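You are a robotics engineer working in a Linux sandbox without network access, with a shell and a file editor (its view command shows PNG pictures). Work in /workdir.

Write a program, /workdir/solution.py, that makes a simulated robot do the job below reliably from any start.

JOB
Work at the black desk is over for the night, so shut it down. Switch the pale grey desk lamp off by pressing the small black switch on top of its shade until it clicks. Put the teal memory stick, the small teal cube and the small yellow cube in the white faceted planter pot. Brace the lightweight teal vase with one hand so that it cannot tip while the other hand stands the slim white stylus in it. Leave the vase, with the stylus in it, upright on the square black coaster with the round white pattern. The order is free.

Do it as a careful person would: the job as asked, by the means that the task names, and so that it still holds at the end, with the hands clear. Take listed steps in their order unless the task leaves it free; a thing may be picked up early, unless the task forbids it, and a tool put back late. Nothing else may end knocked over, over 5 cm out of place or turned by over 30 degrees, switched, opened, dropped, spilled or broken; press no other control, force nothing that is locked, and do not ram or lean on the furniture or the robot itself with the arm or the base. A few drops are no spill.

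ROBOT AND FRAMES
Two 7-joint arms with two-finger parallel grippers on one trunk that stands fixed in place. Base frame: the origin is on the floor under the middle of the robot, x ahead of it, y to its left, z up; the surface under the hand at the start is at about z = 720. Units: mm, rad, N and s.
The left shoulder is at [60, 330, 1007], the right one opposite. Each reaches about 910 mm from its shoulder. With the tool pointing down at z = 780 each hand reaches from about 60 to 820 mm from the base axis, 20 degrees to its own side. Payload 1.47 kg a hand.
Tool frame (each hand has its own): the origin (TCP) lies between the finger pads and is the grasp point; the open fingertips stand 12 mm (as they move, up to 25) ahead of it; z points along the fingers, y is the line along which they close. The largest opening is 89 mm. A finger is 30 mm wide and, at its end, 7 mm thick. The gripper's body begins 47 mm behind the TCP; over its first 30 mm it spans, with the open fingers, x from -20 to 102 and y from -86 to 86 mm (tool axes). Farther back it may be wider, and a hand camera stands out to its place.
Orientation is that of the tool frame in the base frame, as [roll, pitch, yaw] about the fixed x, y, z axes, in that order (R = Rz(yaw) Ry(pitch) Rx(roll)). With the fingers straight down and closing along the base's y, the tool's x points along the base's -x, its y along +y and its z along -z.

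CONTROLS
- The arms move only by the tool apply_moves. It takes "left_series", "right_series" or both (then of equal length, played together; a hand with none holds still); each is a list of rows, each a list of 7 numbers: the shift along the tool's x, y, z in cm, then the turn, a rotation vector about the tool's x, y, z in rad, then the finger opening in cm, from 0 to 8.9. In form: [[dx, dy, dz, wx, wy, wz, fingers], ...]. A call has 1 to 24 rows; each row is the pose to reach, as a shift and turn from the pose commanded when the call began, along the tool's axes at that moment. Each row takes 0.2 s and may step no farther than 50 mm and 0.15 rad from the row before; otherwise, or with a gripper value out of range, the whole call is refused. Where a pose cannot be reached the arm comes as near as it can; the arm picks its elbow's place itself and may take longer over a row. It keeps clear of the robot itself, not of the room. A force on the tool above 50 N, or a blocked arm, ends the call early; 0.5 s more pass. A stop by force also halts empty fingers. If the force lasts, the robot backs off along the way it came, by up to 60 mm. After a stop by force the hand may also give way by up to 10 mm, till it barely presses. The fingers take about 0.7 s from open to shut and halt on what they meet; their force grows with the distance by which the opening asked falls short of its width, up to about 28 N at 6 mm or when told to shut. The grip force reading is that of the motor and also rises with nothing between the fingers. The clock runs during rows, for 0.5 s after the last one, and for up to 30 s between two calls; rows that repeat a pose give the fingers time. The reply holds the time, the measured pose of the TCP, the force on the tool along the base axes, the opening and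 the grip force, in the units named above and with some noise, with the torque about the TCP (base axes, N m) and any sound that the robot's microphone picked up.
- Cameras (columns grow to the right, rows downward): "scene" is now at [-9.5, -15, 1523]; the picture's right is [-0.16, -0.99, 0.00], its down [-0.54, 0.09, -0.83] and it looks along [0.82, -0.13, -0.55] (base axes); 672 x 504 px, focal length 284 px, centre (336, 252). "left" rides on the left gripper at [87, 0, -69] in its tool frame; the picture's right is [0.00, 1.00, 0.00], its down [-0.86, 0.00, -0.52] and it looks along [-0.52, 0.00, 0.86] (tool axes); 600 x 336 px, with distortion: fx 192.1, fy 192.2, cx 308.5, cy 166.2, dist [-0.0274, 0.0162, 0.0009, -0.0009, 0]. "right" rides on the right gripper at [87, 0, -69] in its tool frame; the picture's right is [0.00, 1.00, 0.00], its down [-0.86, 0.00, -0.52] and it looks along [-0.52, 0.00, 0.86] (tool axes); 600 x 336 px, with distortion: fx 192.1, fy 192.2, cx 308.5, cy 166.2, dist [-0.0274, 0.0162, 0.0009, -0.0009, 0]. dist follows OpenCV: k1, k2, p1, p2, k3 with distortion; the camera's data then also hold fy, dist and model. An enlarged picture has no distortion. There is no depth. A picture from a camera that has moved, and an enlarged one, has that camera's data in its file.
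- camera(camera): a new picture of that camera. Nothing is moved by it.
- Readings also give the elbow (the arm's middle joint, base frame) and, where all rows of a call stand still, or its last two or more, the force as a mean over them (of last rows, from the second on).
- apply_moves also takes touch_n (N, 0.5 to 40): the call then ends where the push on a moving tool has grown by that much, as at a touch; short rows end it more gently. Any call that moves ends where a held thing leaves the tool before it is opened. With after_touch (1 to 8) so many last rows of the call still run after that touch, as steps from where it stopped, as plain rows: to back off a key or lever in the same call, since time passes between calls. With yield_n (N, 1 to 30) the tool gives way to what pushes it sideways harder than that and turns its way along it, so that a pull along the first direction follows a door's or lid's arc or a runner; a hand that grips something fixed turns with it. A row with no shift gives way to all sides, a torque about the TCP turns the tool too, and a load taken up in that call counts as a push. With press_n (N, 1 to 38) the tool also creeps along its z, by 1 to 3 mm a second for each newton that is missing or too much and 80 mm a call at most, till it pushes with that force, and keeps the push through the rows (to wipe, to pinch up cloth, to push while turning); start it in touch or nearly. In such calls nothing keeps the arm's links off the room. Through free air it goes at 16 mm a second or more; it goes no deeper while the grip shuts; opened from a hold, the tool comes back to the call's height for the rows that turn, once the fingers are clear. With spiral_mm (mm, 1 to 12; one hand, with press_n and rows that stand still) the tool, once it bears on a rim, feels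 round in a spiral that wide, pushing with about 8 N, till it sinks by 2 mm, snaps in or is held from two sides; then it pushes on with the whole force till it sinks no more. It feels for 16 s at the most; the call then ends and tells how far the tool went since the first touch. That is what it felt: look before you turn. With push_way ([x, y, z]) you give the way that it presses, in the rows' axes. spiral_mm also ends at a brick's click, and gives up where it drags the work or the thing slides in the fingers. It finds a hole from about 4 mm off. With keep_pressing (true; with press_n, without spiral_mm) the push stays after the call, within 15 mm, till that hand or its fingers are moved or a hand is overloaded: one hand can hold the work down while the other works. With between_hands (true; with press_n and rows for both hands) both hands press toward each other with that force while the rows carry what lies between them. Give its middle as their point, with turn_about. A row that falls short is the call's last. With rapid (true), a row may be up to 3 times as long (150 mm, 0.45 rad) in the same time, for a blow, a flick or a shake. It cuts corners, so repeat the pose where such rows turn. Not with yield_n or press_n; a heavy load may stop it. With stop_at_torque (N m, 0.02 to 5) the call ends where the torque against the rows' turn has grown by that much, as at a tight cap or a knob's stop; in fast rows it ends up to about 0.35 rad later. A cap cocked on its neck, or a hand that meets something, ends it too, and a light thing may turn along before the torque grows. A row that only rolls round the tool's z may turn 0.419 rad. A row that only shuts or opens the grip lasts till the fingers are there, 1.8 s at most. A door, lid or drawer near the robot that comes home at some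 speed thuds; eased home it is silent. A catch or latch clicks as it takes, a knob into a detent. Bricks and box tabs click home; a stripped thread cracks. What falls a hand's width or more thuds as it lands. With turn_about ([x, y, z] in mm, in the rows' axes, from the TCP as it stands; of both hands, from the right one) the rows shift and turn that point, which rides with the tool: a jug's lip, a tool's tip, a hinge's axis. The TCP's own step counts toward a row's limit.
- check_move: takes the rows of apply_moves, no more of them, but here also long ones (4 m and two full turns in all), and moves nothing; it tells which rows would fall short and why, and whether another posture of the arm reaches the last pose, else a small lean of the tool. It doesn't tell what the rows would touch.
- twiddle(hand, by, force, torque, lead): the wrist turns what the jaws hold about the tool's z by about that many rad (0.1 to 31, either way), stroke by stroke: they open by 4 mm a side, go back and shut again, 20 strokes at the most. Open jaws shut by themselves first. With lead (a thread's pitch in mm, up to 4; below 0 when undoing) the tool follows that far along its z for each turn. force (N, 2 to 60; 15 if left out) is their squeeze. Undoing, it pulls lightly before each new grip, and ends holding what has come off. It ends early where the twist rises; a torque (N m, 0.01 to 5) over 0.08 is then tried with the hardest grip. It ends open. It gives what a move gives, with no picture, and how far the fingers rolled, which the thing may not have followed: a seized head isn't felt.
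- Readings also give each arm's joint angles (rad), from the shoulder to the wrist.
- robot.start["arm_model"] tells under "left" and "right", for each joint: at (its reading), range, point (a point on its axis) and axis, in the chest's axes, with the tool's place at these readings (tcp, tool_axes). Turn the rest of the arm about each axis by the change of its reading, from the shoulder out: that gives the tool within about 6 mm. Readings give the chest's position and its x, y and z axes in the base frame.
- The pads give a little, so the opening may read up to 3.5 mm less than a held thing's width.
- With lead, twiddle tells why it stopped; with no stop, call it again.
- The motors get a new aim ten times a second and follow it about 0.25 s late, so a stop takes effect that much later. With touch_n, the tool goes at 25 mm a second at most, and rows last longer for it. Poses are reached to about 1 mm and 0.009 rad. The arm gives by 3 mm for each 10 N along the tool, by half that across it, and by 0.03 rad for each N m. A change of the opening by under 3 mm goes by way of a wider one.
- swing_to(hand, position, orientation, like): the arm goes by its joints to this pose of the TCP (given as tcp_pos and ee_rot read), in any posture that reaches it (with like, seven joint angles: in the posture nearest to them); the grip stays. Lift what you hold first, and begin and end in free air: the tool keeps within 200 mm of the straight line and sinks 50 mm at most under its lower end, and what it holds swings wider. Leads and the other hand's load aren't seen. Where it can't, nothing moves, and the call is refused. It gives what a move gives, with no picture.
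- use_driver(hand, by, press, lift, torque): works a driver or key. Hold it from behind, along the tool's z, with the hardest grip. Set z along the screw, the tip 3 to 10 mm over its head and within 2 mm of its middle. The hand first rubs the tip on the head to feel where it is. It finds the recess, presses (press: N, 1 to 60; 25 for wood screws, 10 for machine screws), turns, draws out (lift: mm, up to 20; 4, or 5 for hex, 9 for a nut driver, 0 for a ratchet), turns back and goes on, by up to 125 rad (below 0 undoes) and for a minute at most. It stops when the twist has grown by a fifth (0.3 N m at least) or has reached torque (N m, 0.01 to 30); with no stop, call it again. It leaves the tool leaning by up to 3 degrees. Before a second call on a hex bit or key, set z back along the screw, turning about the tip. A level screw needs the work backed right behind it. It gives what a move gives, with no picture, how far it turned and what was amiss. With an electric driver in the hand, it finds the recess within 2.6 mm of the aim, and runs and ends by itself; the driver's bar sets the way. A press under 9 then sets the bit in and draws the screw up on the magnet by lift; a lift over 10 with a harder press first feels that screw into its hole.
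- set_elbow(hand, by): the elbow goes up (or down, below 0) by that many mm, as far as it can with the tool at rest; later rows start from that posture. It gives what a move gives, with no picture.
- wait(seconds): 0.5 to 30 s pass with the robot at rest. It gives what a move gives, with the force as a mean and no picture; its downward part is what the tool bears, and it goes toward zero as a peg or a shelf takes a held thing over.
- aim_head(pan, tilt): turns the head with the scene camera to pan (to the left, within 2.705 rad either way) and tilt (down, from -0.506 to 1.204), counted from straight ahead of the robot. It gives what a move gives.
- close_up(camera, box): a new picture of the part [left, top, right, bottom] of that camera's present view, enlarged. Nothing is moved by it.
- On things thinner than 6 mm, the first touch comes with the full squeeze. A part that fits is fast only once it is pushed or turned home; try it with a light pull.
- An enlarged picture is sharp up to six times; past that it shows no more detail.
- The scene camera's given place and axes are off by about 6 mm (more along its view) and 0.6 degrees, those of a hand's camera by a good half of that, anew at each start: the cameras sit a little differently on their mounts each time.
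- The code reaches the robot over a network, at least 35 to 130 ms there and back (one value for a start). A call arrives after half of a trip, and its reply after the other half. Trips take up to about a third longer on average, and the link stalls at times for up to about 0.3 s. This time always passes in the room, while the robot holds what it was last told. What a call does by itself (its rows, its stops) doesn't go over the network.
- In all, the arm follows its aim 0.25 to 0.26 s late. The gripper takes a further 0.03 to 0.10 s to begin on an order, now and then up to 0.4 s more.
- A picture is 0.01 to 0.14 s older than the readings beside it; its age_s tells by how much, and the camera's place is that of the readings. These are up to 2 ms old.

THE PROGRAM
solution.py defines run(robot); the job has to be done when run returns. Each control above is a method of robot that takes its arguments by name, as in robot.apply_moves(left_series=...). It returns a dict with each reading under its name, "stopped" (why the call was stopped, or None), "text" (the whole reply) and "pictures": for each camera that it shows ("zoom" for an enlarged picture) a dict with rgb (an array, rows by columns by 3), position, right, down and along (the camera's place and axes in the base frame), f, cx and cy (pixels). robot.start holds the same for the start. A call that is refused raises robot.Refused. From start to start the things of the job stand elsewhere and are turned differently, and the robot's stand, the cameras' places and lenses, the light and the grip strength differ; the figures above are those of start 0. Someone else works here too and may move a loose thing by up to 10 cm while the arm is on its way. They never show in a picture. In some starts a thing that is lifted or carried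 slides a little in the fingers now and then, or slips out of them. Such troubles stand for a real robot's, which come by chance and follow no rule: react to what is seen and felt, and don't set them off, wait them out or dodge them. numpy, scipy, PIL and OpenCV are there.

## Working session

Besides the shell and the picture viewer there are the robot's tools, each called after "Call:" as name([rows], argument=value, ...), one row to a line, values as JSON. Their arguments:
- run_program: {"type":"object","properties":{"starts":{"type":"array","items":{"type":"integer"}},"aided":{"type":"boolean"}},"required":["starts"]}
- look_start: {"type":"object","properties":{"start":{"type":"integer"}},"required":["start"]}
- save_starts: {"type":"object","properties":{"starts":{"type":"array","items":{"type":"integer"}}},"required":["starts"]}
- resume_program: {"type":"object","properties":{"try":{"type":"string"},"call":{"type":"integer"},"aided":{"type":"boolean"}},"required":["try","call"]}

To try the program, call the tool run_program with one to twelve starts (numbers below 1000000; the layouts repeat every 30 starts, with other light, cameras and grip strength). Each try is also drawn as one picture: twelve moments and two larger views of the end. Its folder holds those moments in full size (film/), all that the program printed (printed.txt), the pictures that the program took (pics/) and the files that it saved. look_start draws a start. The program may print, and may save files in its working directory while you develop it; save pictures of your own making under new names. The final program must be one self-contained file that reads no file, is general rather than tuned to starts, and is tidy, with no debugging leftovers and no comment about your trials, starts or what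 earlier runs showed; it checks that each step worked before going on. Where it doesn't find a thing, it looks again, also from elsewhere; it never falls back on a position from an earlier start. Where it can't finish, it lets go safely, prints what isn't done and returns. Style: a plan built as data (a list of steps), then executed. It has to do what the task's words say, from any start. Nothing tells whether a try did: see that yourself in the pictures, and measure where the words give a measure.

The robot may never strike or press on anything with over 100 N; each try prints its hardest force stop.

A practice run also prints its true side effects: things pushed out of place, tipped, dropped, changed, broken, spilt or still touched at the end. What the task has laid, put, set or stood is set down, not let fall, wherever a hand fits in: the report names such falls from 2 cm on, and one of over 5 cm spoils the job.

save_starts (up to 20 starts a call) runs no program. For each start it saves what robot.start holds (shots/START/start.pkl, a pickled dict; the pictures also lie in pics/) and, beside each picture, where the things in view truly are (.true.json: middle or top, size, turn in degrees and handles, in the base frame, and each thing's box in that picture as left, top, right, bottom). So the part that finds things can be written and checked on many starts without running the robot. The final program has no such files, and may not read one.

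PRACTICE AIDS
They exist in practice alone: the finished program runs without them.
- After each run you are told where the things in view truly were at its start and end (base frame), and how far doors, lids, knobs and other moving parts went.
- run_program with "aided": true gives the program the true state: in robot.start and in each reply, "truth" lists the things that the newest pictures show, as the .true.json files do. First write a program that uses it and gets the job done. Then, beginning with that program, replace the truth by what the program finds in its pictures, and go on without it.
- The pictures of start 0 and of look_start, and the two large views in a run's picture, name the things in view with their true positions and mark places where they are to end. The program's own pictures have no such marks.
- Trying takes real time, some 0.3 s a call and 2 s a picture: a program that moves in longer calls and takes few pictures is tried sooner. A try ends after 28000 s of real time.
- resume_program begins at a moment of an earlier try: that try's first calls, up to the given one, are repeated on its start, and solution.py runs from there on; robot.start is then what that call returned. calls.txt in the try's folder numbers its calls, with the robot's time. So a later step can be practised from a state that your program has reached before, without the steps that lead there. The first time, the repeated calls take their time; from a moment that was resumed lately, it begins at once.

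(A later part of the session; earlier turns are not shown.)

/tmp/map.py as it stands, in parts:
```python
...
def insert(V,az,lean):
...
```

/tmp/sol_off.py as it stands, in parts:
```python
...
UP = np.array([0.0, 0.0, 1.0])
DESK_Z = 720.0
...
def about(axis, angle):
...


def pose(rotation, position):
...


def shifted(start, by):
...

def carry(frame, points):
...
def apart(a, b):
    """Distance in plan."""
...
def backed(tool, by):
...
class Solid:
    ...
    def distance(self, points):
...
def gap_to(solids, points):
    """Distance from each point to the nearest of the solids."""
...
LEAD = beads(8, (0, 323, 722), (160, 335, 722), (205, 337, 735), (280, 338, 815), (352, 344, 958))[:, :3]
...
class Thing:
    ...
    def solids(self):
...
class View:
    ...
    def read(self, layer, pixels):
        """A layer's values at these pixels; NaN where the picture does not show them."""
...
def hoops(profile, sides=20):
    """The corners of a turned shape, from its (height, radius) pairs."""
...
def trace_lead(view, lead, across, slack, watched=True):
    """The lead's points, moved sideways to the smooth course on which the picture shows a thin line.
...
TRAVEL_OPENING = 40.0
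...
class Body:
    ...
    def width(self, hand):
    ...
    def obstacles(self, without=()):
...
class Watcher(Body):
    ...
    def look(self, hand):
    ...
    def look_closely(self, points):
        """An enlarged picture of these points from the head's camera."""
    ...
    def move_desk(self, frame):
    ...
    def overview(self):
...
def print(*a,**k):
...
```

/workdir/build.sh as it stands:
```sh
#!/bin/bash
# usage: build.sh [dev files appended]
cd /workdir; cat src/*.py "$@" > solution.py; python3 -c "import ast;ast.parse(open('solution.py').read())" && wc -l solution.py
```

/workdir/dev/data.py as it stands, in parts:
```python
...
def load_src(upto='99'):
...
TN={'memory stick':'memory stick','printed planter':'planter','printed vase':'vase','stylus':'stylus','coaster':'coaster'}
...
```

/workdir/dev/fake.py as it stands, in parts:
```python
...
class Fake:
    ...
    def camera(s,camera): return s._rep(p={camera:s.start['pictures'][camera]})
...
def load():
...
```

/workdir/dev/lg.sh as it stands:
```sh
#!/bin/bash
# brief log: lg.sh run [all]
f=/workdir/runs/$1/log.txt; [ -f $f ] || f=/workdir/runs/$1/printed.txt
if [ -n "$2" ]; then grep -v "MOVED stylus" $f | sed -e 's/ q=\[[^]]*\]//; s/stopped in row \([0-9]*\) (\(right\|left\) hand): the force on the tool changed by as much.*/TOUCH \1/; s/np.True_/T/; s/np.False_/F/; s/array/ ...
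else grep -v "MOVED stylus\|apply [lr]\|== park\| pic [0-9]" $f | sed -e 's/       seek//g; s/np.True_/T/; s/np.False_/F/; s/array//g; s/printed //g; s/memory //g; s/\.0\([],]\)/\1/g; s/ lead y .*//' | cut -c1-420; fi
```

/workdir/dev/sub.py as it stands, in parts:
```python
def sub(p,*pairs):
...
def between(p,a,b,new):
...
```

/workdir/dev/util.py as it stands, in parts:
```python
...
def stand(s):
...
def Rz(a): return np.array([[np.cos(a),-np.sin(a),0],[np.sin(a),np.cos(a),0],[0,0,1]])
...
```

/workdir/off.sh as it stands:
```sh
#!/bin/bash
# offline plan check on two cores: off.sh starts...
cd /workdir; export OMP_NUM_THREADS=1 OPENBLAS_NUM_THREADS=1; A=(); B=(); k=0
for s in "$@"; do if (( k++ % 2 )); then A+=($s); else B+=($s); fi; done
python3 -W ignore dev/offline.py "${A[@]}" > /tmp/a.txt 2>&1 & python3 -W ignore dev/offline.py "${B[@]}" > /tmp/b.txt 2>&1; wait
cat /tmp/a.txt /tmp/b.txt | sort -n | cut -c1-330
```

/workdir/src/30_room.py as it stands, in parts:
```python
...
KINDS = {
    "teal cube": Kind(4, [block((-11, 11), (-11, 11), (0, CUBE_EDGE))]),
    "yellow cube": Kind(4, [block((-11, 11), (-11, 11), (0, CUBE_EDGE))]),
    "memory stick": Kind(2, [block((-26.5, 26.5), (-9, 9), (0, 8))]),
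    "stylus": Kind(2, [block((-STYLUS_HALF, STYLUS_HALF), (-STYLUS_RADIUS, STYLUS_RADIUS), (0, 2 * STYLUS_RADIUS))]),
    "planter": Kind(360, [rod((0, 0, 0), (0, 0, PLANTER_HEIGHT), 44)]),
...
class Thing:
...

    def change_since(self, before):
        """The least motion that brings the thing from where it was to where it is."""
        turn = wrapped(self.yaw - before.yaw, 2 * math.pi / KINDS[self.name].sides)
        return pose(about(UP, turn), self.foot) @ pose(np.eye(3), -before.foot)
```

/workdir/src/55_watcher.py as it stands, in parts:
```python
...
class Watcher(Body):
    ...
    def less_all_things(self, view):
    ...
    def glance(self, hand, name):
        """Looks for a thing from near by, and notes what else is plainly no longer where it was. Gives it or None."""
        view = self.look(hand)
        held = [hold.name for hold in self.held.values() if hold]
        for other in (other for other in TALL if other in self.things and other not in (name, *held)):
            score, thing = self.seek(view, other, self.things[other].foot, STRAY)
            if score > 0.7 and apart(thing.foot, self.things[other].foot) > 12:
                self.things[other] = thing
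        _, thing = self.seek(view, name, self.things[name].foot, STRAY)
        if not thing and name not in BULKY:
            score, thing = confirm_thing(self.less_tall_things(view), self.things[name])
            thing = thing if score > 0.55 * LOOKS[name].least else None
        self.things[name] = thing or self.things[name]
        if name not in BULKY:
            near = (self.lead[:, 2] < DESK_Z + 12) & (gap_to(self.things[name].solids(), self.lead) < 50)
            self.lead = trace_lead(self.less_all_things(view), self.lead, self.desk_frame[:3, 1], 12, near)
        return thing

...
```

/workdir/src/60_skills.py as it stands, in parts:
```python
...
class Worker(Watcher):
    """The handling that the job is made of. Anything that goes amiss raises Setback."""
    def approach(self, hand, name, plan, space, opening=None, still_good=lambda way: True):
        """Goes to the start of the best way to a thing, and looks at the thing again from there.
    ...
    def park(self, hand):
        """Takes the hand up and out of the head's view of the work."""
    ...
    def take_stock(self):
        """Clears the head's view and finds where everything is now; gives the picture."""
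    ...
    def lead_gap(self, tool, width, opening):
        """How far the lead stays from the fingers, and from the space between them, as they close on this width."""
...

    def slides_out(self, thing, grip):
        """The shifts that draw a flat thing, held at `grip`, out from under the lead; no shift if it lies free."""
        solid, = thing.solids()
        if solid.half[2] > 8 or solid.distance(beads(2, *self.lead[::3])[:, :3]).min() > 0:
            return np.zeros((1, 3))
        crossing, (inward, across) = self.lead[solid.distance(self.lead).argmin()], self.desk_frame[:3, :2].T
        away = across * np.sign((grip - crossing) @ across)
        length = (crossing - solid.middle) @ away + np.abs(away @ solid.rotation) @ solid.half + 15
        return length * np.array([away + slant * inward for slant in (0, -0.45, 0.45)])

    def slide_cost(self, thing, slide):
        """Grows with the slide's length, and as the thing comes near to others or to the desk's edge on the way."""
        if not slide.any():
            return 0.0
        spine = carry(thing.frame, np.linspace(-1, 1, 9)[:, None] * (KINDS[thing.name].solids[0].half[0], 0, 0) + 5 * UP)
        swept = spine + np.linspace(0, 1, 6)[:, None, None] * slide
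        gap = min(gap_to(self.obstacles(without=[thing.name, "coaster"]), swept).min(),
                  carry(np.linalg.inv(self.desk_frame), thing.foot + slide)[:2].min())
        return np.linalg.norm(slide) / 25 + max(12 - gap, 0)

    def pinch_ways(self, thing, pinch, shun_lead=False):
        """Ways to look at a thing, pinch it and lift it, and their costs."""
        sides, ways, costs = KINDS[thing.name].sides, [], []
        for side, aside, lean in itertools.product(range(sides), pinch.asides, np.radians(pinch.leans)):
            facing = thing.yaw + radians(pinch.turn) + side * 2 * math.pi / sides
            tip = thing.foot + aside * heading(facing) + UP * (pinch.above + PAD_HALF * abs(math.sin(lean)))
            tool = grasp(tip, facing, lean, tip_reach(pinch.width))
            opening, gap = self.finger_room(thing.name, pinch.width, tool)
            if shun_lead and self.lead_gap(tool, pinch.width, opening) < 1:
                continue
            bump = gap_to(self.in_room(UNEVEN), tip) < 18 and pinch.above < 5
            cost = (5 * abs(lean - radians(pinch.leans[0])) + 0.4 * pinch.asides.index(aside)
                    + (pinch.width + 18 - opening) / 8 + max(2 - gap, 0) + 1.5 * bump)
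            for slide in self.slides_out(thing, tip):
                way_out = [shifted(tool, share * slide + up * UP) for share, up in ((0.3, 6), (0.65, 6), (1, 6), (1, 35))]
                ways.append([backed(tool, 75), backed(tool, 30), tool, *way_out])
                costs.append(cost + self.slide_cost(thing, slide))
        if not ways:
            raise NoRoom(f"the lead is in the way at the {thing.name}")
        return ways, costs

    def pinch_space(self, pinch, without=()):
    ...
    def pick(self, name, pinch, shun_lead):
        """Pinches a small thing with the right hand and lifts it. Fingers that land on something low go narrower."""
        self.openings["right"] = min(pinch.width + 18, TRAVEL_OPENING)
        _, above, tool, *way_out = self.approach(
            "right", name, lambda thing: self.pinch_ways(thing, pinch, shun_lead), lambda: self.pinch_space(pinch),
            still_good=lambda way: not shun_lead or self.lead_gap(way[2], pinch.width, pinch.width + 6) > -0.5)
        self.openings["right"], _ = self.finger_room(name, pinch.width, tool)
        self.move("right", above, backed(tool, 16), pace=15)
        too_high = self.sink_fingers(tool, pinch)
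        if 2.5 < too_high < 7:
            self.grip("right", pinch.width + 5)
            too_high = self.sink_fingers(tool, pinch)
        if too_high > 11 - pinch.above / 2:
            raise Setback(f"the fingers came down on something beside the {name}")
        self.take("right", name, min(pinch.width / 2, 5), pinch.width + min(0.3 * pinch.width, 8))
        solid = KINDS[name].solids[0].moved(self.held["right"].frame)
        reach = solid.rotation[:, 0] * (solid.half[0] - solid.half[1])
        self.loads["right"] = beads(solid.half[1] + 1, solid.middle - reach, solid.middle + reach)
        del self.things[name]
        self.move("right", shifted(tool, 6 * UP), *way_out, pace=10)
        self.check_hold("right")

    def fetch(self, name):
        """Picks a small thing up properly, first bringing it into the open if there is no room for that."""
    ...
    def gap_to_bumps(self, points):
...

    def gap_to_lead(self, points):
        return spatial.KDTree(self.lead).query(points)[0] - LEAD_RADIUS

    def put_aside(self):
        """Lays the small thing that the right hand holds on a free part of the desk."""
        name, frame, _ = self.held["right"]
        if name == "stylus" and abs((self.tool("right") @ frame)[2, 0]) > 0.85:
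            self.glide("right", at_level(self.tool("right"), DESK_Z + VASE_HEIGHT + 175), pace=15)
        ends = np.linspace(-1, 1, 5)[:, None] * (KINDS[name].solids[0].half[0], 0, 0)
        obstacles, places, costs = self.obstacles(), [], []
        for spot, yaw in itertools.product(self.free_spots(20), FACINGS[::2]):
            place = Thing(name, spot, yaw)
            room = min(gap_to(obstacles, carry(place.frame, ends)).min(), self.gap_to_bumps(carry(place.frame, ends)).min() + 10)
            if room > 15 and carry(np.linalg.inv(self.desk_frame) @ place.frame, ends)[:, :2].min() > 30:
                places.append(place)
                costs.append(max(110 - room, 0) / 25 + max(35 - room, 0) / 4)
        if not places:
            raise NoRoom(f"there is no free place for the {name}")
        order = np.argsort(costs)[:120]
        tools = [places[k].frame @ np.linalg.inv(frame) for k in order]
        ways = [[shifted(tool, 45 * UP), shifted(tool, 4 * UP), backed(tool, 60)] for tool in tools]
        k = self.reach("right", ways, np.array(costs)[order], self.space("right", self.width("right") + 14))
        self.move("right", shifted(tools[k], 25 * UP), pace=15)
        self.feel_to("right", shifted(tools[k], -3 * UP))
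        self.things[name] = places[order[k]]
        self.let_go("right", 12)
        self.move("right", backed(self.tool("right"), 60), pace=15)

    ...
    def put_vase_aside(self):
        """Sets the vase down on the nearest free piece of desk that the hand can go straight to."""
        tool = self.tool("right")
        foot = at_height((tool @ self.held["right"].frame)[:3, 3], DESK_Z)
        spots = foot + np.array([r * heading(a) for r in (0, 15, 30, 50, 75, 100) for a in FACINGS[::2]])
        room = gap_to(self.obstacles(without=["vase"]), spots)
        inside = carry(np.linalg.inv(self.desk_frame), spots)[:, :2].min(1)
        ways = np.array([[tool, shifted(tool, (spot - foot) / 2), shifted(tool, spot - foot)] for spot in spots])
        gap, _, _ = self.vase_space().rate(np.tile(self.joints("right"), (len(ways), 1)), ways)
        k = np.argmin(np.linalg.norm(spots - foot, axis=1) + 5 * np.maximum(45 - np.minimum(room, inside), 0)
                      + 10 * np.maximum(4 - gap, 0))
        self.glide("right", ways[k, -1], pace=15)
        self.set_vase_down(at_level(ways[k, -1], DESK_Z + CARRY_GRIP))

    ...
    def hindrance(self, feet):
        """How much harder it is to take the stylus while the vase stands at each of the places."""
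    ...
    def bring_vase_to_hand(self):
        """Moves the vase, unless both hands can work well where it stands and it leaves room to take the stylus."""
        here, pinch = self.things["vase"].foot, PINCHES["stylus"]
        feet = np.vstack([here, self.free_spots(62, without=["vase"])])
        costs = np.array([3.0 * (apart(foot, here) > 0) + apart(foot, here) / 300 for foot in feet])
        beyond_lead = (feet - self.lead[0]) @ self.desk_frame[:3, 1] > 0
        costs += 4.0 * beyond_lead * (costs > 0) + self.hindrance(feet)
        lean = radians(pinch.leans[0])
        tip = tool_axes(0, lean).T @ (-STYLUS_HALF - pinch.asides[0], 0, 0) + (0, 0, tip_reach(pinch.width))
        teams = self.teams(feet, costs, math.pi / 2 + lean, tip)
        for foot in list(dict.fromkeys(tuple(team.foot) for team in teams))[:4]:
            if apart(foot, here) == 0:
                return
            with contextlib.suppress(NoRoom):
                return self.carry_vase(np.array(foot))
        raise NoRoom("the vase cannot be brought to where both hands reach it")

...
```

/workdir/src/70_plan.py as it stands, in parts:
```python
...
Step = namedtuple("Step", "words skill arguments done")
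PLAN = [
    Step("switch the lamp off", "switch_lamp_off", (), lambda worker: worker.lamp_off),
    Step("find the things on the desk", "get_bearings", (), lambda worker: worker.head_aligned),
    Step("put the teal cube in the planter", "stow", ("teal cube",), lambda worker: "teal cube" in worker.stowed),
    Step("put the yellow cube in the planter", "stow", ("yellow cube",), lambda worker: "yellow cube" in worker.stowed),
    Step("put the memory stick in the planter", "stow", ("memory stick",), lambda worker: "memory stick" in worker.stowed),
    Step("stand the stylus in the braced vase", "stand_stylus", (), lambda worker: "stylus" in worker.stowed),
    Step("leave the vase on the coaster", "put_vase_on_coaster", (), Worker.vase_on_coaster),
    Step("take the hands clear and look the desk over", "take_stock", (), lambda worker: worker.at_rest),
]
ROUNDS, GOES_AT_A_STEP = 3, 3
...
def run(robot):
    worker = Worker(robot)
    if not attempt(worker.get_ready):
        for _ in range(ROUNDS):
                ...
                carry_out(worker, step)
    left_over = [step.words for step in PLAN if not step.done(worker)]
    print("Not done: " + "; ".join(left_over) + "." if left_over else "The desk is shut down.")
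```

```bash
cd /workdir; cat > /tmp/ld.py <<'E'
import sys; sys.path.insert(0,'/workdir/dev')
from data import *
S=load_src()
L=S['beads'](1,*S['LEAD'])[:,:3]
for s in range(30):
    a,t=stand(s); desk=np.eye(4); desk[:3,:3]=Rz(a); desk[:3,3]=t+Rz(a)@[280,-395,0]; inv=np.linalg.inv(desk)
    T={}
    for c in ('scene','right','left'):
        for x in json.load(open(f'/workdir/shots/{s}/pics/000_{c}.true.json'))['things']:
            if x['name'] in TN or x['name']=='test cube': T[(x['name'],tuple(x['centre']))]=x
    out=[]
    for (n,_),x in T.items():
        nm=TN.get(n,'teal cube'); p=S['carry'](inv,x['centre']); th=S['Thing'](nm,(p[0],p[1],720),np.radians(x['yaw'])-a)
        g=S['gap_to'](th.solids(),L).min()-2
        if g<30: out.append(f"{nm}({p[0]:.0f},{p[1]:.0f},{x['yaw']-np.degrees(a):.0f}) {g:.0f}")
    print(s,'; '.join(out))
E
python3 /tmp/ld.py; python3 dev/pics.py /tmp/o.png 128:20 128:21 125:20 2>&1 | tail -3; grep -n "pic \|NOT SEEN" runs/017_start125/log.txt | grep -B1 "NOT SEEN" | cut -c1-150;  grep -n "pic \|NOT SEEN" runs/017_start137/log.txt | grep -B1 "NOT SEEN" | cut -c1-150; cat dev/pics.py
```

```text
0 memory stick(145,284,-102) 20
1 memory stick(180,352,-169) 1; stylus(66,301,-171) 14
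2 planter(306,296,-96) 18; stylus(174,335,-98) -5
3 teal cube(99,296,-30) 17
4 stylus(132,230,92) 18
5 memory stick(78,306,39) -2; planter(277,295,-37) 3
6 teal cube(68,320,105) -4
7 teal cube(13,366,-56) 25; stylus(170,327,94) -6
8 memory stick(128,299,-123) 5; stylus(22,331,85) -4
9 memory stick(109,295,22) 17; planter(223,271,-114) 20; teal cube(177,354,-49) 1; teal cube(35,284,37) 24
10 planter(195,284,86) 7; teal cube(70,356,-109) 11; stylus(114,240,98) 6
11 planter(296,302,-22) 8; teal cube(51,366,11) 25; teal cube(124,362,76) 14
12 memory stick(154,285,-24) 27; planter(279,287,-92) 10; teal cube(156,370,-122) 18
13 memory stick(179,352,135) -2
14 planter(298,294,-167) 14; teal cube(152,348,-88) 0
15 planter(248,270,-17) 22; teal cube(43,347,-29) 4; teal cube(12,297,-7) 12
16 planter(281,297,-129) 3
17 planter(157,286,-102) 3
18 memory stick(52,340,76) -4; teal cube(148,310,-99) 9
19 memory stick(110,361,43) 4; planter(185,274,79) 16; stylus(94,232,-75) 13
20 memory stick(17,330,161) -4; planter(175,276,-91) 14; teal cube(144,356,-13) 6
21 stylus(65,225,99) 17
22 stylus(100,311,159) -4
23 planter(267,311,5) -10; teal cube(60,346,-7) 4
24 teal cube(177,296,68) 23; stylus(43,244,-76) -2
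25 memory stick(114,296,45) 9
26 teal cube(246,319,-162) 17
27 memory stick(167,366,-149) 8; planter(186,261,138) 29; teal cube(39,283,-142) 26
28 memory stick(164,308,118) -2
29 
114:  [78] camera right pic 21
115:       seek vase 0.18       seek planter 0.88       seek stylus 0.41    >> glance stylus NOT SEEN lead y [-1.0, 2.0, 6.0, 5.0, 6.0, 3.0, -1.0]
79:  [52] camera right pic 17
80:       seek vase 0.39       seek planter 0.78       seek memory stick 0.25    >> glance memory stick NOT SEEN lead y [5.0, 9.0, 6.0, 7.0, 8.0, 6.0,
--
94:  [58] camera right pic 19
95:       seek vase 0.39       seek planter 0.80       seek memory stick 0.43    >> glance memory stick NOT SEEN lead y [8.0, 7.0, 6.0, 7.0, 8.0, 6.0,
--
193:  [134] camera right pic 29
194:       seek planter 0.00       seek coaster 0.00    >> glance coaster NOT SEEN
"montage of program pictures: pics.py out run:picnumber ..."
import cv2,numpy as np,glob,sys
ims=[]
for a in sys.argv[2:]:
    r,c=a.split(':'); r=sorted(glob.glob(f'/workdir/runs/*_start{r}' if r.isdigit() else '/workdir/runs/'+r))[-1]
    f=[f for f in sorted(glob.glob(r+'/pics/*.png')) if '/000_' not in f][int(c)-1]; im=cv2.imread(f)
    im=cv2.copyMakeBorder(cv2.resize(im,(448,336)),0,0,0,152,0) if im.shape[0]>336 else im
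    cv2.putText(im,a,(3,14),0,.5,(0,255,255)); ims.append(im)
if len(ims)%2: ims.append(ims[0]*0)
cv2.imwrite(sys.argv[1],np.vstack([np.hstack(ims[k:k+2]) for k in range(0,len(ims),2)]))
```

```bash
cd /workdir; python3 dev/pics.py /tmp/o.png 128:20 128:21 125:21 137:17 137:19 137:29
```

```text
(no output)
```

View /tmp/o.png

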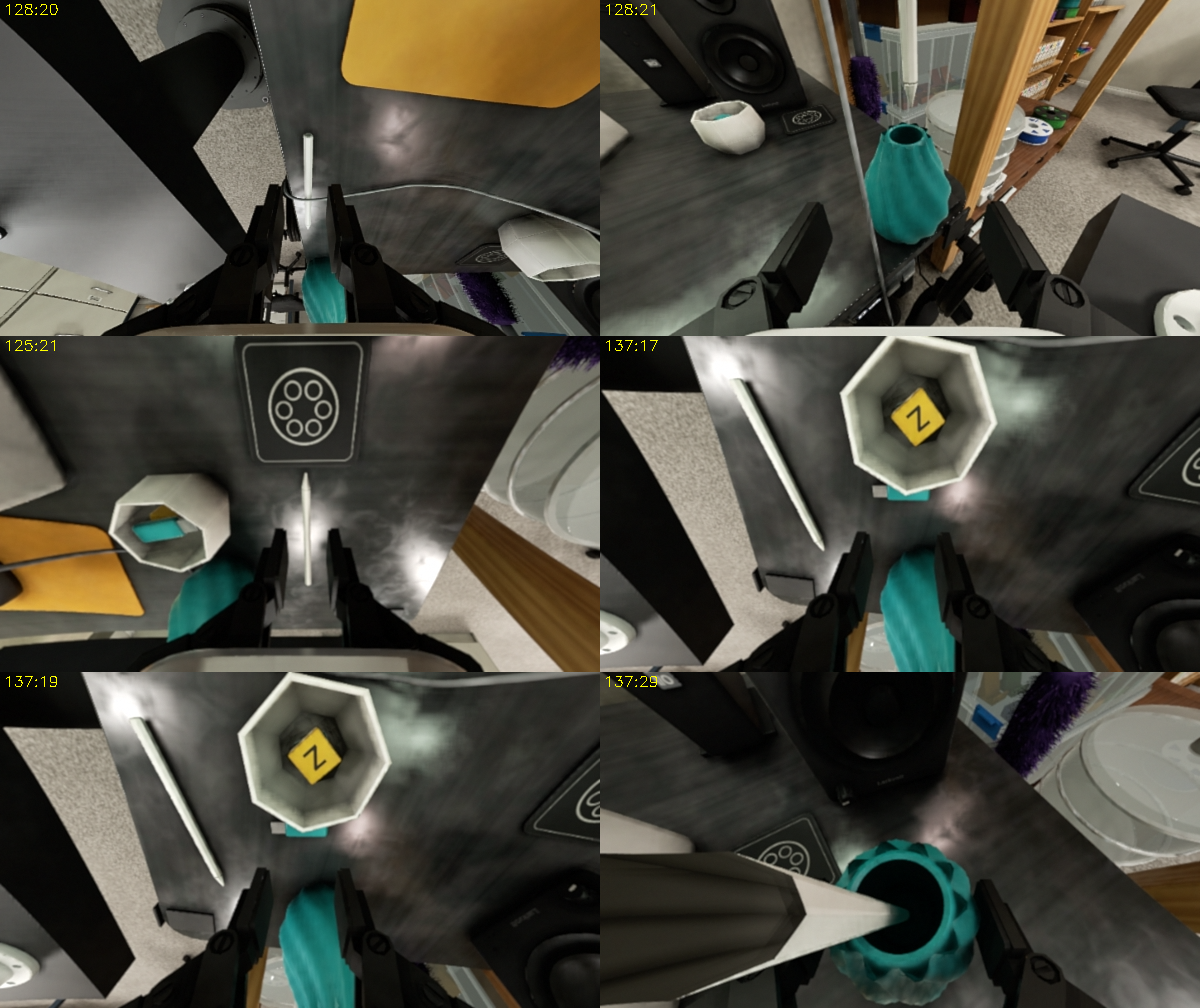

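```bash
cd /workdir; dev/lg.sh 017_start124 all 200 | sed -n '/== stow teal/,/== stand_stylus/p' | cut -c1-190 | head -90
```

```text
== stow teal cube
== pick teal cube  
  [24] t=56.1 (30+22s) apply r6 [306.6, 88.3, 828.8] F=[0.6, -0.2, -0.3] w=40.1  
  [25] camera right pic 11
       seek vase 0.09       seek planter 0.78       seek teal cube 0.93    >> glance teal cube [310.0, 88.0] 10 err [-0.6, -0.3] -0 lead y [-3.0, 1.0, 4.0, 2.0, 4.0, 4.0, 2.0]
  [26] t=58.8 (1+4s) apply r4 [309.1, 86.7, 771.0] F=[-0.4, 1.2, -0.2] w=40.1  
  [27] t=60.8 (0+3s) apply r7 [312.3, 88.2, 755.2] F=[-0.1, 0.4, -0.2] w=40.1  
  [28] t=61.8 (0+2s) apply r1 [312.3, 88.2, 755.3] F=[-0.08, -0.1, 0.11] w=21.9  
  [29] t=63.2 (0+5s) apply r4 [309.7, 86.4, 790.1] F=[0.5, 0.2, 0.1] w=21.9  
  [30] t=67.5 (1+8s) apply r13 [533.1, -48.4, 845.3] F=[-0.3, 0.1, 0.3] w=21.9  
  [31] camera right pic 12
       seek vase 0.65       seek planter 0.88    >> glance planter [562.0, -39.0] 38 err [-1.0, 0.9] -0
  [32] t=69.4 (1+4s) apply r3 [560.5, -39.6, 833.3] F=[-0.2, 1.3, -0.8] w=21.9  
  [33] t=74.8 (0+10s) apply r24 [563.0, -37.9, 766.9] F=[0.1, -0.4, -0.9] w=21.9  
  [34] t=75.6 (0+3s) apply r1 [562.3, -40.0, 765.2] F=[-0.5, 0.0, 0.4] w=21.9  
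  [35] t=76.6 (0+3s) apply r1 [562.4, -40.1, 765.3] F=[0.04, -0.06, -0.2] w=28.8  
  [36] t=79.0 (0+4s) apply r9 [532.6, -48.8, 846.3] F=[0.3, -0.2, -0.2] w=28.8  
  [37] camera right pic 13
    >> seen_in_planter (T, [('printed planter', [562.0, -40.0, 752.0], 0), ('test cube', [558.0, -42.0, 735.0], 0), ('test cube', [599.0, 47.0, 731.0], 0)])
== stow yellow cube
== pick yellow cube  
  [38] t=84.8 (2+9s) apply r18 [591.2, 29.8, 832.7] F=[-0.2, -0.4, 0.5] w=40.0  
  [39] camera right pic 14
       seek vase 0.05       seek planter 0.72       seek yellow cube 0.75    >> glance yellow cube [600.0, 48.0] 61 err [1.1, 1.0] -8 lead y [-3.0, 1.0, 4.0, 2.0, 4.0, 4.0, 2.0]
  [40] t=87.5 (2+10s) apply r5 [594.0, 41.0, 775.0] F=[1.0, 0.8, 2.2] w=40.0  
  [41] t=89.7 (0+10s) apply r8 [599.3, 43.7, 758.4] F=[0.3, 0.5, 3.6] w=40.5  
      MOVED test cube2 [599.0, 47.0, 731.0] -> [601.0, 45.0, 731.0]
  [42] t=90.7 (0+5s) apply r1 [599.0, 45.8, 762.6] F=[-3.29, -0.26, 8.1] w=22.8  
      MOVED test cube2 [601.0, 45.0, 731.0] -> [602.0, 48.0, 732.0]
  [43] t=92.1 (0+11s) apply r4 [595.7, 40.9, 786.0] F=[-0.2, 0.1, -0.3] w=22.8  
  [44] t=94.6 (2+17s) apply r4 [579.0, -26.7, 852.2] F=[0.4, 0.0, 0.6] w=22.8  
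  [45] camera right pic 15
       seek vase 0.07       seek planter 0.85    >> glance planter [563.0, -40.0] 38 err [0.7, 0.4] 0
  [46] t=96.6 (1+11s) apply r3 [554.2, -46.5, 837.2] F=[-0.4, 0.2, -0.7] w=22.8  
  [47] t=98.3 (0+10s) apply r24 [556.7, -44.1, 827.0] F=[-1.0, 0.5, 0.8] w=22.8 TOUCH 6
  [48] t=99.3 (0+6s) apply r2 [555.5, -46.5, 836.9] F=[-0.4, -0.7, -4.1] w=22.8  
  [49] t=101.8 (1+16s) apply r3 [576.3, -16.1, 849.7] F=[-0.7, -0.4, 0.6] w=22.5  
  [50] camera right pic 16
       seek vase 0.07       seek planter 0.80    >> glance planter [563.0, -39.0] 38 err [0.7, 0.6] 0
  [51] t=103.7 (1+15s) apply r3 [558.6, -45.7, 834.1] F=[-0.4, -0.1, -0.1] w=22.5  
  [52] t=105.8 (0+14s) apply r24 [560.0, -44.2, 817.3] F=[-0.1, 0.3, -0.2] w=22.5 TOUCH 8
  [53] t=106.8 (0+6s) apply r2 [560.4, -42.9, 835.2] F=[0.7, 0.7, -0.1] w=22.5  
  [54] t=109.5 (2+15s) apply r3 [566.9, -13.2, 848.7] F=[-1.0, -0.3, -0.5] w=22.5  
  [55] camera right pic 17
       seek vase 0.23       seek planter 0.76    >> glance planter [563.0, -39.0] 39 err [0.9, 0.9] 0
  [56] t=111.6 (1+13s) apply r2 [563.9, -34.0, 836.9] F=[0.3, -0.2, 0.0] w=22.5  
  [57] t=115.1 (0+23s) apply r24 [564.4, -32.0, 801.2] F=[0.1, 0.6, -0.1] w=22.5 TOUCH 15
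  [58] t=116.1 (0+5s) apply r1 [564.6, -31.0, 801.6] F=[0.0, 0.13, 0.15] w=28.8  
  [59] t=118.1 (0+12s) apply r7 [567.1, -12.0, 848.0] F=[-0.1, 0.0, 0.5] w=28.8  
  [60] camera right pic 18
    >> seen_in_planter (T, [('printed planter', [562.0, -39.0, 752.0], 0), ('test cube', [555.0, -43.0, 735.0], 0), ('test cube', [572.0, -28.0, 738.0], 67)])
== stow memory stick
== pick memory stick  
  [61] t=122.6 (3+7s) apply r7 [313.1, -78.7, 822.0] F=[0.4, 0.1, 0.3] w=35.9  
  [62] camera right pic 19
       seek vase 0.12       seek planter 0.17       seek memory stick 0.97    >> glance memory stick [314.0, -75.0] 117 err [-0.3, 3.5] 0 lead y [-3.0, 1.0, 4.0, 2.0, 4.0, 4.0, 2.0]
  [63] t=126.1 (3+4s) apply r5 [313.6, -74.9, 761.4] F=[-0.5, 0.0, 0.0] w=35.9  
  [64] t=128.6 (0+6s) apply r8 [313.3, -74.8, 744.5] F=[0.0, -0.2, -0.3] w=35.9 TOUCH 8
  [65] t=129.4 (0+3s) apply r1 [313.5, -75.3, 745.6] F=[-0.6, 0.5, -0.2] w=35.9  
  [66] t=130.6 (0+5s) apply r1 [313.5, -75.3, 745.6] F=[0.19, -0.11, -0.11] w=18.2  
  [67] t=131.9 (0+4s) apply r4 [312.4, -76.2, 781.1] F=[0.6, -1.0, 0.7] w=18.2  
  [68] t=135.5 (1+9s) apply r7 [540.1, -21.5, 845.2] F=[0.0, 0.4, 0.6] w=18.2  
  [69] camera right pic 20
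       seek vase 0.24       seek planter 0.85    >> glance planter [562.0, -38.0] 40 err [0.3, 1.4] -0
  [70] t=137.7 (1+6s) apply r3 [563.0, -35.5, 831.8] F=[-0.2, 0.8, -0.2] w=18.2  
  [71] t=143.0 (0+34s) apply r24 [562.5, -38.2, 771.4] F=[-1.0, 0.2, -0.5] w=18.2 TOUCH 24
      MOVED test cube2 [572.0, -28.0, 738.0] -> [574.0, -31.0, 735.0]
  [72] t=144.0 (0+4s) apply r1 [561.5, -38.3, 771.1] F=[-0.24, 0.22, 0.46] w=25.3  
  [73] t=146.4 (0+10s) apply r9 [540.4, -16.7, 847.0] F=[0.2, -0.1, -0.4] w=24.9  
  [74] camera right pic 21
    >> seen_in_planter (T, [('memory stick', [565.0, -40.0, 750.0], 0), ('printed planter', [563.0, -39.0, 752.0], 0)])
== stand_stylus
```

```bash
cd /workdir; cat dev/sub.py; cat > /tmp/e1.py <<'E'
import sys; sys.path.insert(0,'/workdir/dev')
from sub import *
P='/workdir/src/60_skills.py'
between(P,'    def slides_out(self, thing, grip):','    def pinch_ways(',
'''    def under_lead(self, thing, margin, motion=np.eye(4)):
        """Whether the lead crosses a flat thing, or comes within the margin, once the thing has made this motion."""
        half = KINDS[thing.name].solids[0].half
        plan = carry(motion, thing.spine()) * (1, 1, 0) + DESK_Z * UP
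        return half[2] < 8 and self.gap_to_lead(plan).min() < half[1] + margin

    def lifts(self, thing, grip):
        """Strings of motions that lift a thing which is held at `grip`, each with its cost.

        A thing under the lead is drawn out with its far end kept low, so that the lead slides down and off it."""
        if not self.under_lead(thing, 5):
            return [([pose(np.eye(3), up * UP) for up in (6, 15, 25, 35)], 0.0)]
        solid, (inward, across) = thing.solids()[0], self.desk_frame[:3, :2].T
        crossing = self.lead[solid.distance(self.lead).argmin()]
        away = across * np.sign((grip - crossing) @ across)
        length = (crossing - solid.middle) @ away + np.abs(away @ solid.rotation) @ solid.half + 18
        along = solid.rotation[:, 0] * math.copysign(1, solid.rotation[:, 0] @ (grip - crossing))
        far_end, hinge, lifts = thing.foot - solid.half[0] * along, np.cross(along, UP), []
        for slant, slope in itertools.product((0, -0.45, 0.45), (1.2, 0.8, 0.3)):
            slide = length * (away + slant * inward)
            motions = [pose(about(hinge, steep * slope), far_end + share * slide + up * UP) @ pose(np.eye(3), -far_end)
                       for share, steep, up in ((0.25, 0.5, 6), (0.6, 0.8, 6), (1, 1, 6), (1, 1, 35))]
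            swept = np.concatenate([carry(motion, thing.spine()) for motion in motions])
            gap = min(gap_to(self.obstacles(without=[thing.name, "coaster"]), swept).min(),
                      carry(np.linalg.inv(self.desk_frame), thing.foot + slide)[:2].min())
            lifts.append((motions, np.linalg.norm(slide) / 25 * (2.2 - slope) + slope + max(12 - gap, 0)))
        return lifts

''')
sub(P,'''            for slide in self.slides_out(thing, tip):
                way_out = [shifted(tool, share * slide + up * UP) for share, up in ((0.3, 6), (0.65, 6), (1, 6), (1, 35))]
                ways.append([backed(tool, 75), backed(tool, 30), tool, *way_out])
                costs.append(cost + self.slide_cost(thing, slide))
''','''            for motions, lift_cost in self.lifts(thing, tip):
                ways.append([backed(tool, 75), backed(tool, 30), tool, *(motions @ tool)])
                costs.append(cost + lift_cost)
''',
'''        self.openings["right"] = min(pinch.width + 18, TRAVEL_OPENING)
        _, above, tool, *way_out = self.approach(
            "right", name, lambda thing: self.pinch_ways(thing, pinch, shun_lead), lambda: self.pinch_space(pinch),
            still_good=lambda way: not shun_lead or self.lead_gap(way[2], pinch.width, pinch.width + 6) > -0.5)
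''','''        def clears_lead(way):
            pinches_lead = self.lead_gap(way[2], pinch.width, pinch.width + 6) < -0.5
            return not (shun_lead and pinches_lead or self.under_lead(self.things[name], 0, way[-1] @ np.linalg.inv(way[2])))

        self.openings["right"] = min(pinch.width + 18, TRAVEL_OPENING)
        _, above, tool, *way_out = self.approach("right", name, lambda thing: self.pinch_ways(thing, pinch, shun_lead),
                                                 lambda: self.pinch_space(pinch), still_good=clears_lead)
''',
'''        ends = np.linspace(-1, 1, 5)[:, None] * (KINDS[name].solids[0].half[0], 0, 0)
''','',
'''            room = min(gap_to(obstacles, carry(place.frame, ends)).min(), self.gap_to_bumps(carry(place.frame, ends)).min() + 10)
            if room > 15 and carry(np.linalg.inv(self.desk_frame) @ place.frame, ends)[:, :2].min() > 30:
''','''            room = min(gap_to(obstacles, place.spine()).min() - 4, self.gap_to_bumps(place.spine()).min() + 6)
            if room > 11 and self.gap_to_edge(place.spine()).min() > 34:
''',
'''                costs.append(max(110 - room, 0) / 25 + max(35 - room, 0) / 4)''','''                costs.append(max(110 - room, 0) / 25 + max(32 - room, 0) / 4)''',
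'''    def gap_to_lead(self, points):''','''    def gap_to_edge(self, points):
        return carry(np.linalg.inv(self.desk_frame), points)[..., :2].min(-1)

    def gap_to_lead(self, points):''',
'''            gap = min(gap_to(self.obstacles(without=[thing.name, "coaster"]), swept).min(),
                      carry(np.linalg.inv(self.desk_frame), thing.foot + slide)[:2].min())
''','''            gap = min(*gap_to(self.obstacles(without=[thing.name, "coaster"]), swept), self.gap_to_edge(thing.foot + slide))
''',
'''        room = gap_to(self.obstacles(without=["vase"]), spots)
        inside = carry(np.linalg.inv(self.desk_frame), spots)[:, :2].min(1)
''','''        room = np.minimum(gap_to(self.obstacles(without=["vase"]), spots), self.gap_to_edge(spots))
        room = np.minimum(room, self.gap_to_lead(spots) + 5)
''',
'''5 * np.maximum(45 - np.minimum(room, inside), 0)
                      + 10 * np.maximum(4 - gap, 0))''','''5 * np.maximum(45 - room, 0) + 10 * np.maximum(4 - gap, 0))''',
'''        costs = np.array([3.0 * (apart(foot, here) > 0) + apart(foot, here) / 300 for foot in feet])
        beyond_lead = (feet - self.lead[0]) @ self.desk_frame[:3, 1] > 0
        costs += 4.0 * beyond_lead * (costs > 0) + self.hindrance(feet)
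''','''        distances = np.linalg.norm(feet - here, axis=1)
        beyond_lead = (feet - self.lead[0]) @ self.desk_frame[:3, 1] > 0
        hazard = 4.0 * beyond_lead + np.maximum(70 - np.minimum(self.gap_to_lead(feet), self.gap_to_edge(feet)), 0) / 12
        costs = (3.0 + distances / 300 + hazard) * (distances > 0) + self.hindrance(feet)
''')
sub('/workdir/src/30_room.py','''    def change_since(self, before):''','''    def spine(self):
        """Points along the middle of a small thing."""
        solid, = self.solids()
        return solid.middle + np.linspace(-1, 1, 21)[:, None] * solid.rotation[:, 0] * (solid.half[0] - solid.half[1])

    def change_since(self, before):''')
sub('/workdir/src/55_watcher.py','''(gap_to(self.things[name].solids(), self.lead) < 50)
            self.lead = trace_lead(self.less_all_things(view), self.lead, self.desk_frame[:3, 1], 12, near)''',
'''(gap_to(self.things[name].solids(), self.lead) < 60)
            self.lead = trace_lead(self.less_all_things(view), self.lead, self.desk_frame[:3, 1], 18, near)''')
sub('/workdir/src/70_plan.py','''PLAN = [
''','''LOOK_OVER = Step("take the hands clear and look the desk over", "take_stock", (), lambda worker: worker.at_rest)
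PLAN = [
''','''"teal cube" in worker.stowed),
''','''"teal cube" in worker.stowed),
    LOOK_OVER,
''','''"yellow cube" in worker.stowed),
''','''"yellow cube" in worker.stowed),
    LOOK_OVER,
''','''"memory stick" in worker.stowed),
''','''"memory stick" in worker.stowed),
    LOOK_OVER,
''','''"stylus" in worker.stowed),
''','''"stylus" in worker.stowed),
    LOOK_OVER,
''','''    Step("take the hands clear and look the desk over", "take_stock", (), lambda worker: worker.at_rest),
]''','''    LOOK_OVER,
]''',
'''    left_over = [step.words for step in PLAN if not step.done(worker)]''','''    left_over = [step.words for step in dict.fromkeys(PLAN) if not step.done(worker)]''')
E
python3 /tmp/e1.py; grep -n "def lifts" -A28 src/60_skills.py; cat dev/p_truth.py; cat dev/offline.py | head -60
```

```text
def sub(p,*pairs):
    p='/workdir/'+p; s=open(p).read()
    for a,b in zip(pairs[::2],pairs[1::2]):
        assert s.count(a)==1,(p,a,s.count(a)); s=s.replace(a,b)
    open(p,'w').write(s)
def between(p,a,b,new):
    p='/workdir/'+p; s=open(p).read(); assert s.count(a)==1,(a,s.count(a)); i=s.index(a); j=s.index(b,i+1) if b else len(s)
    open(p,'w').write(s[:i]+new+s[j:])

# ---- truth-backed sight (practice only)
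import sys as _sys
_TN={'memory stick':'memory stick','printed planter':'planter','printed vase':'vase','stylus':'stylus','coaster':'coaster'}
def _truth(self):
    out={}; cubes=[t for t in self.readings.get('truth',[]) if t['name']=='test cube']
    for t in self.readings.get('truth',[]):
        if t['name'] in _TN: out[_TN[t['name']]]=t
    if not hasattr(self,'_cubes'):
        v=self.head; y=[]
        for t in cubes:
            u,w=v.pixels(t['centre']).astype(int); c=v.rgb[w-5:w+6,u-5:u+6]; y.append((c[...,0]-c[...,1]).mean())
        self._cubes=['teal cube','yellow cube'] if y[0]<y[1] else ['yellow cube','teal cube']; print('cubes',self._cubes)
    if len(cubes)==2: out.update(zip(self._cubes,cubes))
    self._last={**getattr(self,'_last',{}),**out}
    return self._last
def _thing(self,name):
    t=_truth(self)[name]; return Thing(name,at_height(t['centre'],DESK_Z),radians(t['yaw']))
def _glance(self,hand,name):
    self.call('camera',camera=hand); self.note('spot',hand,name)
    for n in ('vase','planter',name):
        if n in self.things and not (self.held['right'] and self.held['right'].name==n): self.things[n]=_thing(self,n)
    return self.things[name]
def _survey(self,view=None):
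    pts=carry(self.desk_frame,np.vstack([WORK_AREA,WORK_AREA+UP*60]))
    self.call('close_up',camera='scene',box=self.head.box(pts)); self.note('survey')
    T=_truth(self); self.things={}
    for n in KINDS:
        if n in T:
            home={'stylus':'vase'}.get(n,'planter')
            if n in PINCHES and apart(T[n]['centre'],T[home]['centre'])<35: self.stowed.add(n); self.offered.add(n)
            else: self.things[n]=_thing(self,n); self.stowed.discard(n); self.offered.discard(n)
def _desk(self):
    T={t['name']:t for t in self.readings['truth']}; _truth(self)
    if 'masking tape roll' in T:
        t=T['masking tape roll']; R=about(UP,radians(t['yaw']+90)); self.desk_frame=pose(R,t['centre']-R@[525,-615,1080])@pose(np.eye(3),[280,-395,0])
    else: self.desk_frame=pose(np.eye(3),[280,-595,0])
    self.move_desk(self.desk_frame); self.lead=self.lead+self.desk_frame[:3,1]*1.5
    print('desk',self.desk_frame[:3,3])
def _sight_switch(self,guess):
    p=carry(self.tool('right'),(87,0,-69)); return [(p,unit(carry(self.desk_frame,SWITCH_PLACE)-p))]
def _glow(self):
    self.call('camera',camera='right'); self.note('glow'); self._g=getattr(self,'_g',1)*0.5; return self._g
def _seen_in(self,name):
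    self.call('camera',camera='right'); self.note('inplanter',name); T=_truth(self); print('    ',T[name],T['planter']['centre']); return apart(T[name]['centre'],T['planter']['centre'])<32
def _seen_vase(self,view):
    self.note('invase'); T=_truth(self); print('    ',T['stylus'],T['vase']); return apart(T['stylus']['centre'],T['vase']['centre'])<20
def _sight_stylus(self,tip,down):
    self.call('camera',camera='left'); self.note('hanging',tip.tolist(),down.tolist()); T=_truth(self)
    c=carry(np.linalg.inv(self.tool('right')),T['stylus']['centre']); c[1]=0
    grip=tip-down*(STYLUS_HALF+PINCHES['stylus'].asides[0]); d=unit(c-grip); t=c+d*STYLUS_HALF
    print('    ',T['stylus'],'tip',tip.round(1),'->',t.round(1))
    return at_height(T['vase']['centre'],DESK_Z+VASE_HEIGHT),t,d
def _slide(self):
    h=self.held['right']; c=carry(np.linalg.inv(self.tool('right')),_truth(self)[h.name]['centre']); m=carry(h.frame,KINDS[h.name].solids[0].middle)
    print('     in hand',c.round(1),'thought',m.round(1),_truth(self)[h.name]['tilt']); return (c-m)[0] if h.name=='memory stick' else 0.0
Watcher.glance=_glance; Watcher.calibrate=lambda *a:None; Watcher.survey=_survey; Watcher.find_desk=_desk; Watcher.sight_switch=_sight_switch; Watcher.align_desk=lambda s,p:None
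Watcher.lamp_glow=_glow; Watcher.seen_in_planter=_seen_in; Watcher.seen_in_vase=_seen_vase; Watcher.sight_stylus=_sight_stylus; Watcher.slide_in_hand=_slide

Watcher.overview=lambda s:None; Watcher.align_head=lambda s,v:setattr(s,"head_aligned",True)
Watcher.scan=lambda self,hand,names:_survey(self)
import sys,io,os,time,contextlib,traceback; sys.path.insert(0,'/workdir/dev'); os.chdir('/tmp')
from fake import *
S=load(); Body=S['Body']
def one(s,verbose):
    S['RANDOM']=np.random.default_rng(s); f=Fake(s,S); W=[]; init=S['Watcher'].__init__
    def i2(self,r): init(self,r); W.append(self); f.worker=self
    S['Watcher'].__init__=i2; low={}; stage=[{}]
    def hook(h,q):
        w=W[0]; old=w.readings; w.readings={**old,**f.r}
        sp=w.space(h,max(f.r[h+'_opening'],1),without=list(w.things)+['lamp cap','vase']); sp.load=None; soft=sp.soft; sp.soft=[]
        g=sp.gaps(q[None],True)[0][0]; m,r=w.arms[h].balls(q[None],f.r[h+'_opening']); lead=(S['gap_to'](soft,m)-r).min(); w.readings=old
        T=w.arms[h].tool_poses(q[None])[0]; y=(T[:3,3]-80*T[:3,2])@w.desk_frame[:3,1]; run,y0=stage[0].get(h,(0,y)); run=(run+abs(y-y0))*(lead<4); stage[0][h]=(run,y); low['drag']=max(low.get('drag',0),run)
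        if g<8:
            gg={n:float((so.moved(w.desk_frame).distance(m[0])-r)[6:].min()) for n,so in S['FURNITURE'].items()}; n=min(gg,key=gg.get)
            print('   TIGHT',h,round(g),np.round(f.r[h+'_tcp_pos']),n,round(gg[n]))
        low['gap']=min(low.get('gap',99),g); low['lead']=min(low.get('lead',99),lead); low['strain']=max(low.get('strain',0),sp.strain(q[None])[0])
    f.hook=hook; out=io.StringIO(); t=time.time(); res='ok'
    try:
        with contextlib.redirect_stdout(sys.stdout if verbose else out): S['run'](f)
    except Exception as e:
        res=repr(e)+' '+' '.join(x.name for x in traceback.extract_tb(e.__traceback__)[1:] if x.name!='_w')
        if verbose: traceback.print_exc()
    S['Watcher'].__init__=init; o=out.getvalue()
    print(s,res,'sim %.0f cpu %.0f calls %d swings %d'%(f.t,time.time()-t,f.n,f.swings),{k:round(float(v),1) for k,v in low.items()},'short',o.count('FALLS'),[l[14:] for l in o.split('\n') if l.startswith(('== carry','== put_'))][:-1],[l for l in o.split('\n') if l and l[0] not in ' =' and not l.startswith(('desk','cubes','The desk'))],flush=True)
    open(f'/tmp/off{s}.txt','w').write(o)
a=sys.argv[1:]; v='-v' in a
for s in [int(x) for x in a if x!='-v']: one(s,v)Traceback (most recent call last):
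  File "/tmp/e1.py", line 4, in <module>
    between(P,'    def slides_out(self, thing, grip):','    def pinch_ways(',
    ~~~~~~~^^^^^^^^^^^^^^^^^^^^^^^^^^^^^^^^^^^^^^^^^^^^^^^^^^^^^^^^^^^^^^^^^^
    '''    def under_lead(self, thing, margin, motion=np.eye(4)):
    ^^^^^^^^^^^^^^^^^^^^^^^^^^^^^^^^^^^^^^^^^^^^^^^^^^^^^^^^^^^^^
    ...<26 lines>...
    
    
    ''')
    ^^^^
  File "/workdir/dev/sub.py", line 7, in between
    p='/workdir/'+p; s=open(p).read(); assert s.count(a)==1,(a,s.count(a)); i=s.index(a); j=s.index(b,i+1) if b else len(s)
                       ~~~~^^^
FileNotFoundError: [Errno 2] No such file or directory: '/workdir//workdir/src/60_skills.py'
```

```bash
cd /workdir; cp -r src /tmp/src_017; sed -i "s#'/workdir/src/#'src/#g" /tmp/e1.py; python3 /tmp/e1.py && cat > dev/p6.py <<'E'

_MODEL=__import__('json').loads('''MODELJSON''')
def run(robot):
    robot.start.update(_MODEL)
    robot.start['pictures']=robot.camera(camera='scene')['pictures']
    w=Worker(robot)
    w.openings={'left':89,'right':robot.start['right_opening']}
    SETUP
    _g=w.glide
    def lead(): print('   LEAD',[t for t in w.readings.get('truth',[]) if 'lead' in t['name'] or t['name']=='stylus'])
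    ov=w.take_stock(); lead()
    _m=w.move
    def move(hand,*goals,**k):
        if w.held['right'] and len(goals)==5:
            for g in goals:
                _m(hand,g,**k); w.look_closely(P0+hoops([(0,130),(100,130)])); lead()
        else: _m(hand,*goals,**k)
    w.move=move; P0=w.things['stylus'].foot
    w.fetch('stylus')
    w.look('right')
    w.park('right'); w.overview(); lead()
E
grep -n "align_desk\|align_head\|calibrate" runs/017_start128/log.txt | cut -c1-160; python3 - <<'E'
import pickle,json
s=pickle.load(open('/workdir/shots/8/start.pkl','rb'))
import numpy as np
m={k:s[k] for k in ('arm_model','chest axes','chest position')}
print(json.dumps(m,default=lambda o:np.asarray(o).tolist())[:200])
l=[json.loads(x) for x in open('/workdir/runs/017_start128/state.jsonl')]
print(np.round(l[-1]['desk'],4).tolist())
E
```

```text
2:    >> calibrate [-2.6  1.8  2.4]
4:    >> calibrate [-3.9  1.7  1.4]
18:    >> align_desk (array([ 749.9, -195.8, 1423.3]), array([ 280.7, -346.6,    0. ]), array([0., 0., 0.]), [{'name': 'desk lamp switch', 'centre': [751.0, -19
38:    >> align_head [-12.3  10.6   0.2]
{"arm_model": {"left": {"at": [1.51966, -0.895, -0.57002, 1.69314, -0.54053, 2.18306, -2.33508], "range": [[-3.05433, 3.05433], [-2.02458, 2.05949], [-3.05433, 3.05433], [-0.05236, 3.15905], [-3.05433
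[[1.0, -0.006, 0.0, 280.745], [0.006, 1.0, 0.0, -346.6154], [0.0, 0.0, 1.0, 0.0], [0.0, 0.0, 0.0, 1.0]]
```

```bash
cd /workdir; cat > dev/mkres.py <<'E'
"mkres.py RUN: writes dev/p_res.py with setup(robot, stowed) for resume_program"
import sys,pickle,json,re,numpy as np
run=sys.argv[1]; s=pickle.load(open(f"/workdir/shots/{int(run.split('start')[1])%30}/start.pkl",'rb'))
m=json.dumps({k:s[k] for k in ('arm_model','chest axes','chest position')},default=lambda o:np.asarray(o).tolist())
desk=[json.loads(x) for x in open(f'/workdir/runs/{run}/state.jsonl')][-1]['desk']; log=open(f'/workdir/runs/{run}/log.txt').read()
v=[[float(x) for x in a.split()] for a in re.findall(r'>> (?:calibrate|align_head) \[([^\]]*)\]',log)]
open('/workdir/dev/p_res.py','w').write(f'''

def setup(robot,stowed):
    robot.start.update(__import__('json').loads({m!r}))
    robot.start['pictures']=robot.camera(camera='scene')['pictures']
    w=Worker(robot); w.move_desk(np.array({desk})); w.lamp_off=w.head_aligned=True
    w.openings={{h:w.width(h) for h in ('left','right')}}; w.stowed=set(stowed); w.offered=set(stowed)
    w.camera_errors={{'left':np.array({v[0]}),'right':np.array({v[1]}),'scene':np.array({v[2]})}}
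    w.things={{n:Thing(n,t[:3],t[3]) for n,t in {[json.loads(x) for x in open(f'/workdir/runs/{run}/state.jsonl') if '"align_head"' in x][0]['things']}.items() if n not in stowed}}
    return w
''')
E
python3 dev/mkres.py 017_start128; cat > dev/p6.py <<'E'

def run(robot):
    w=setup(robot,['teal cube','yellow cube','memory stick'])
    def lead(): print('   LEAD',[(t['name'],t['centre'],t.get('tilt')) for t in w.readings.get('truth',[]) if 'lead' in t['name'] or t['name']=='stylus'])
    w.take_stock(); lead()
    _m=w.move
    def move(hand,*goals,**k):
        if w.held['right'] and len(goals)==5:
            for g in goals:
                _m(hand,g,**k); w.look_closely(P0+hoops([(0,130),(100,130)])); lead()
        else: _m(hand,*goals,**k)
    w.move=move; P0=w.things['stylus'].foot
    w.fetch('stylus')
    w.look('right')
    w.park('right'); w.overview(); lead()
E
./build.sh dev/p_log.py dev/p_truth.py && cp solution.py /tmp/sol_off.py; ./build.sh dev/p_log.py dev/p_cmp.py dev/p_res.py dev/p6.py;  SOL=/tmp/sol_off.py ./off.sh 8 7 2 22
```

```text
2088 solution.py
2085 solution.py
2 ok sim 177 cpu 38 calls 109 swings 0 {'drag': 0.0, 'gap': 15.3, 'lead': 13.3, 'strain': 0.4} short 0 [] []
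7 ok sim 181 cpu 55 calls 112 swings 0 {'drag': 7.5, 'gap': 11.1, 'lead': 2.6, 'strain': 0.2} short 0 [] []
8 ok sim 189 cpu 71 calls 124 swings 3 {'drag': 0.0, 'gap': 15.6, 'lead': 26.5, 'strain': 0.4} short 0 ['[370. -95. 720.]'] []
22 ok sim 172 cpu 41 calls 108 swings 0 {'drag': 0.0, 'gap': 15.3, 'lead': 6.0, 'strain': 0.8} short 0 [] []
```

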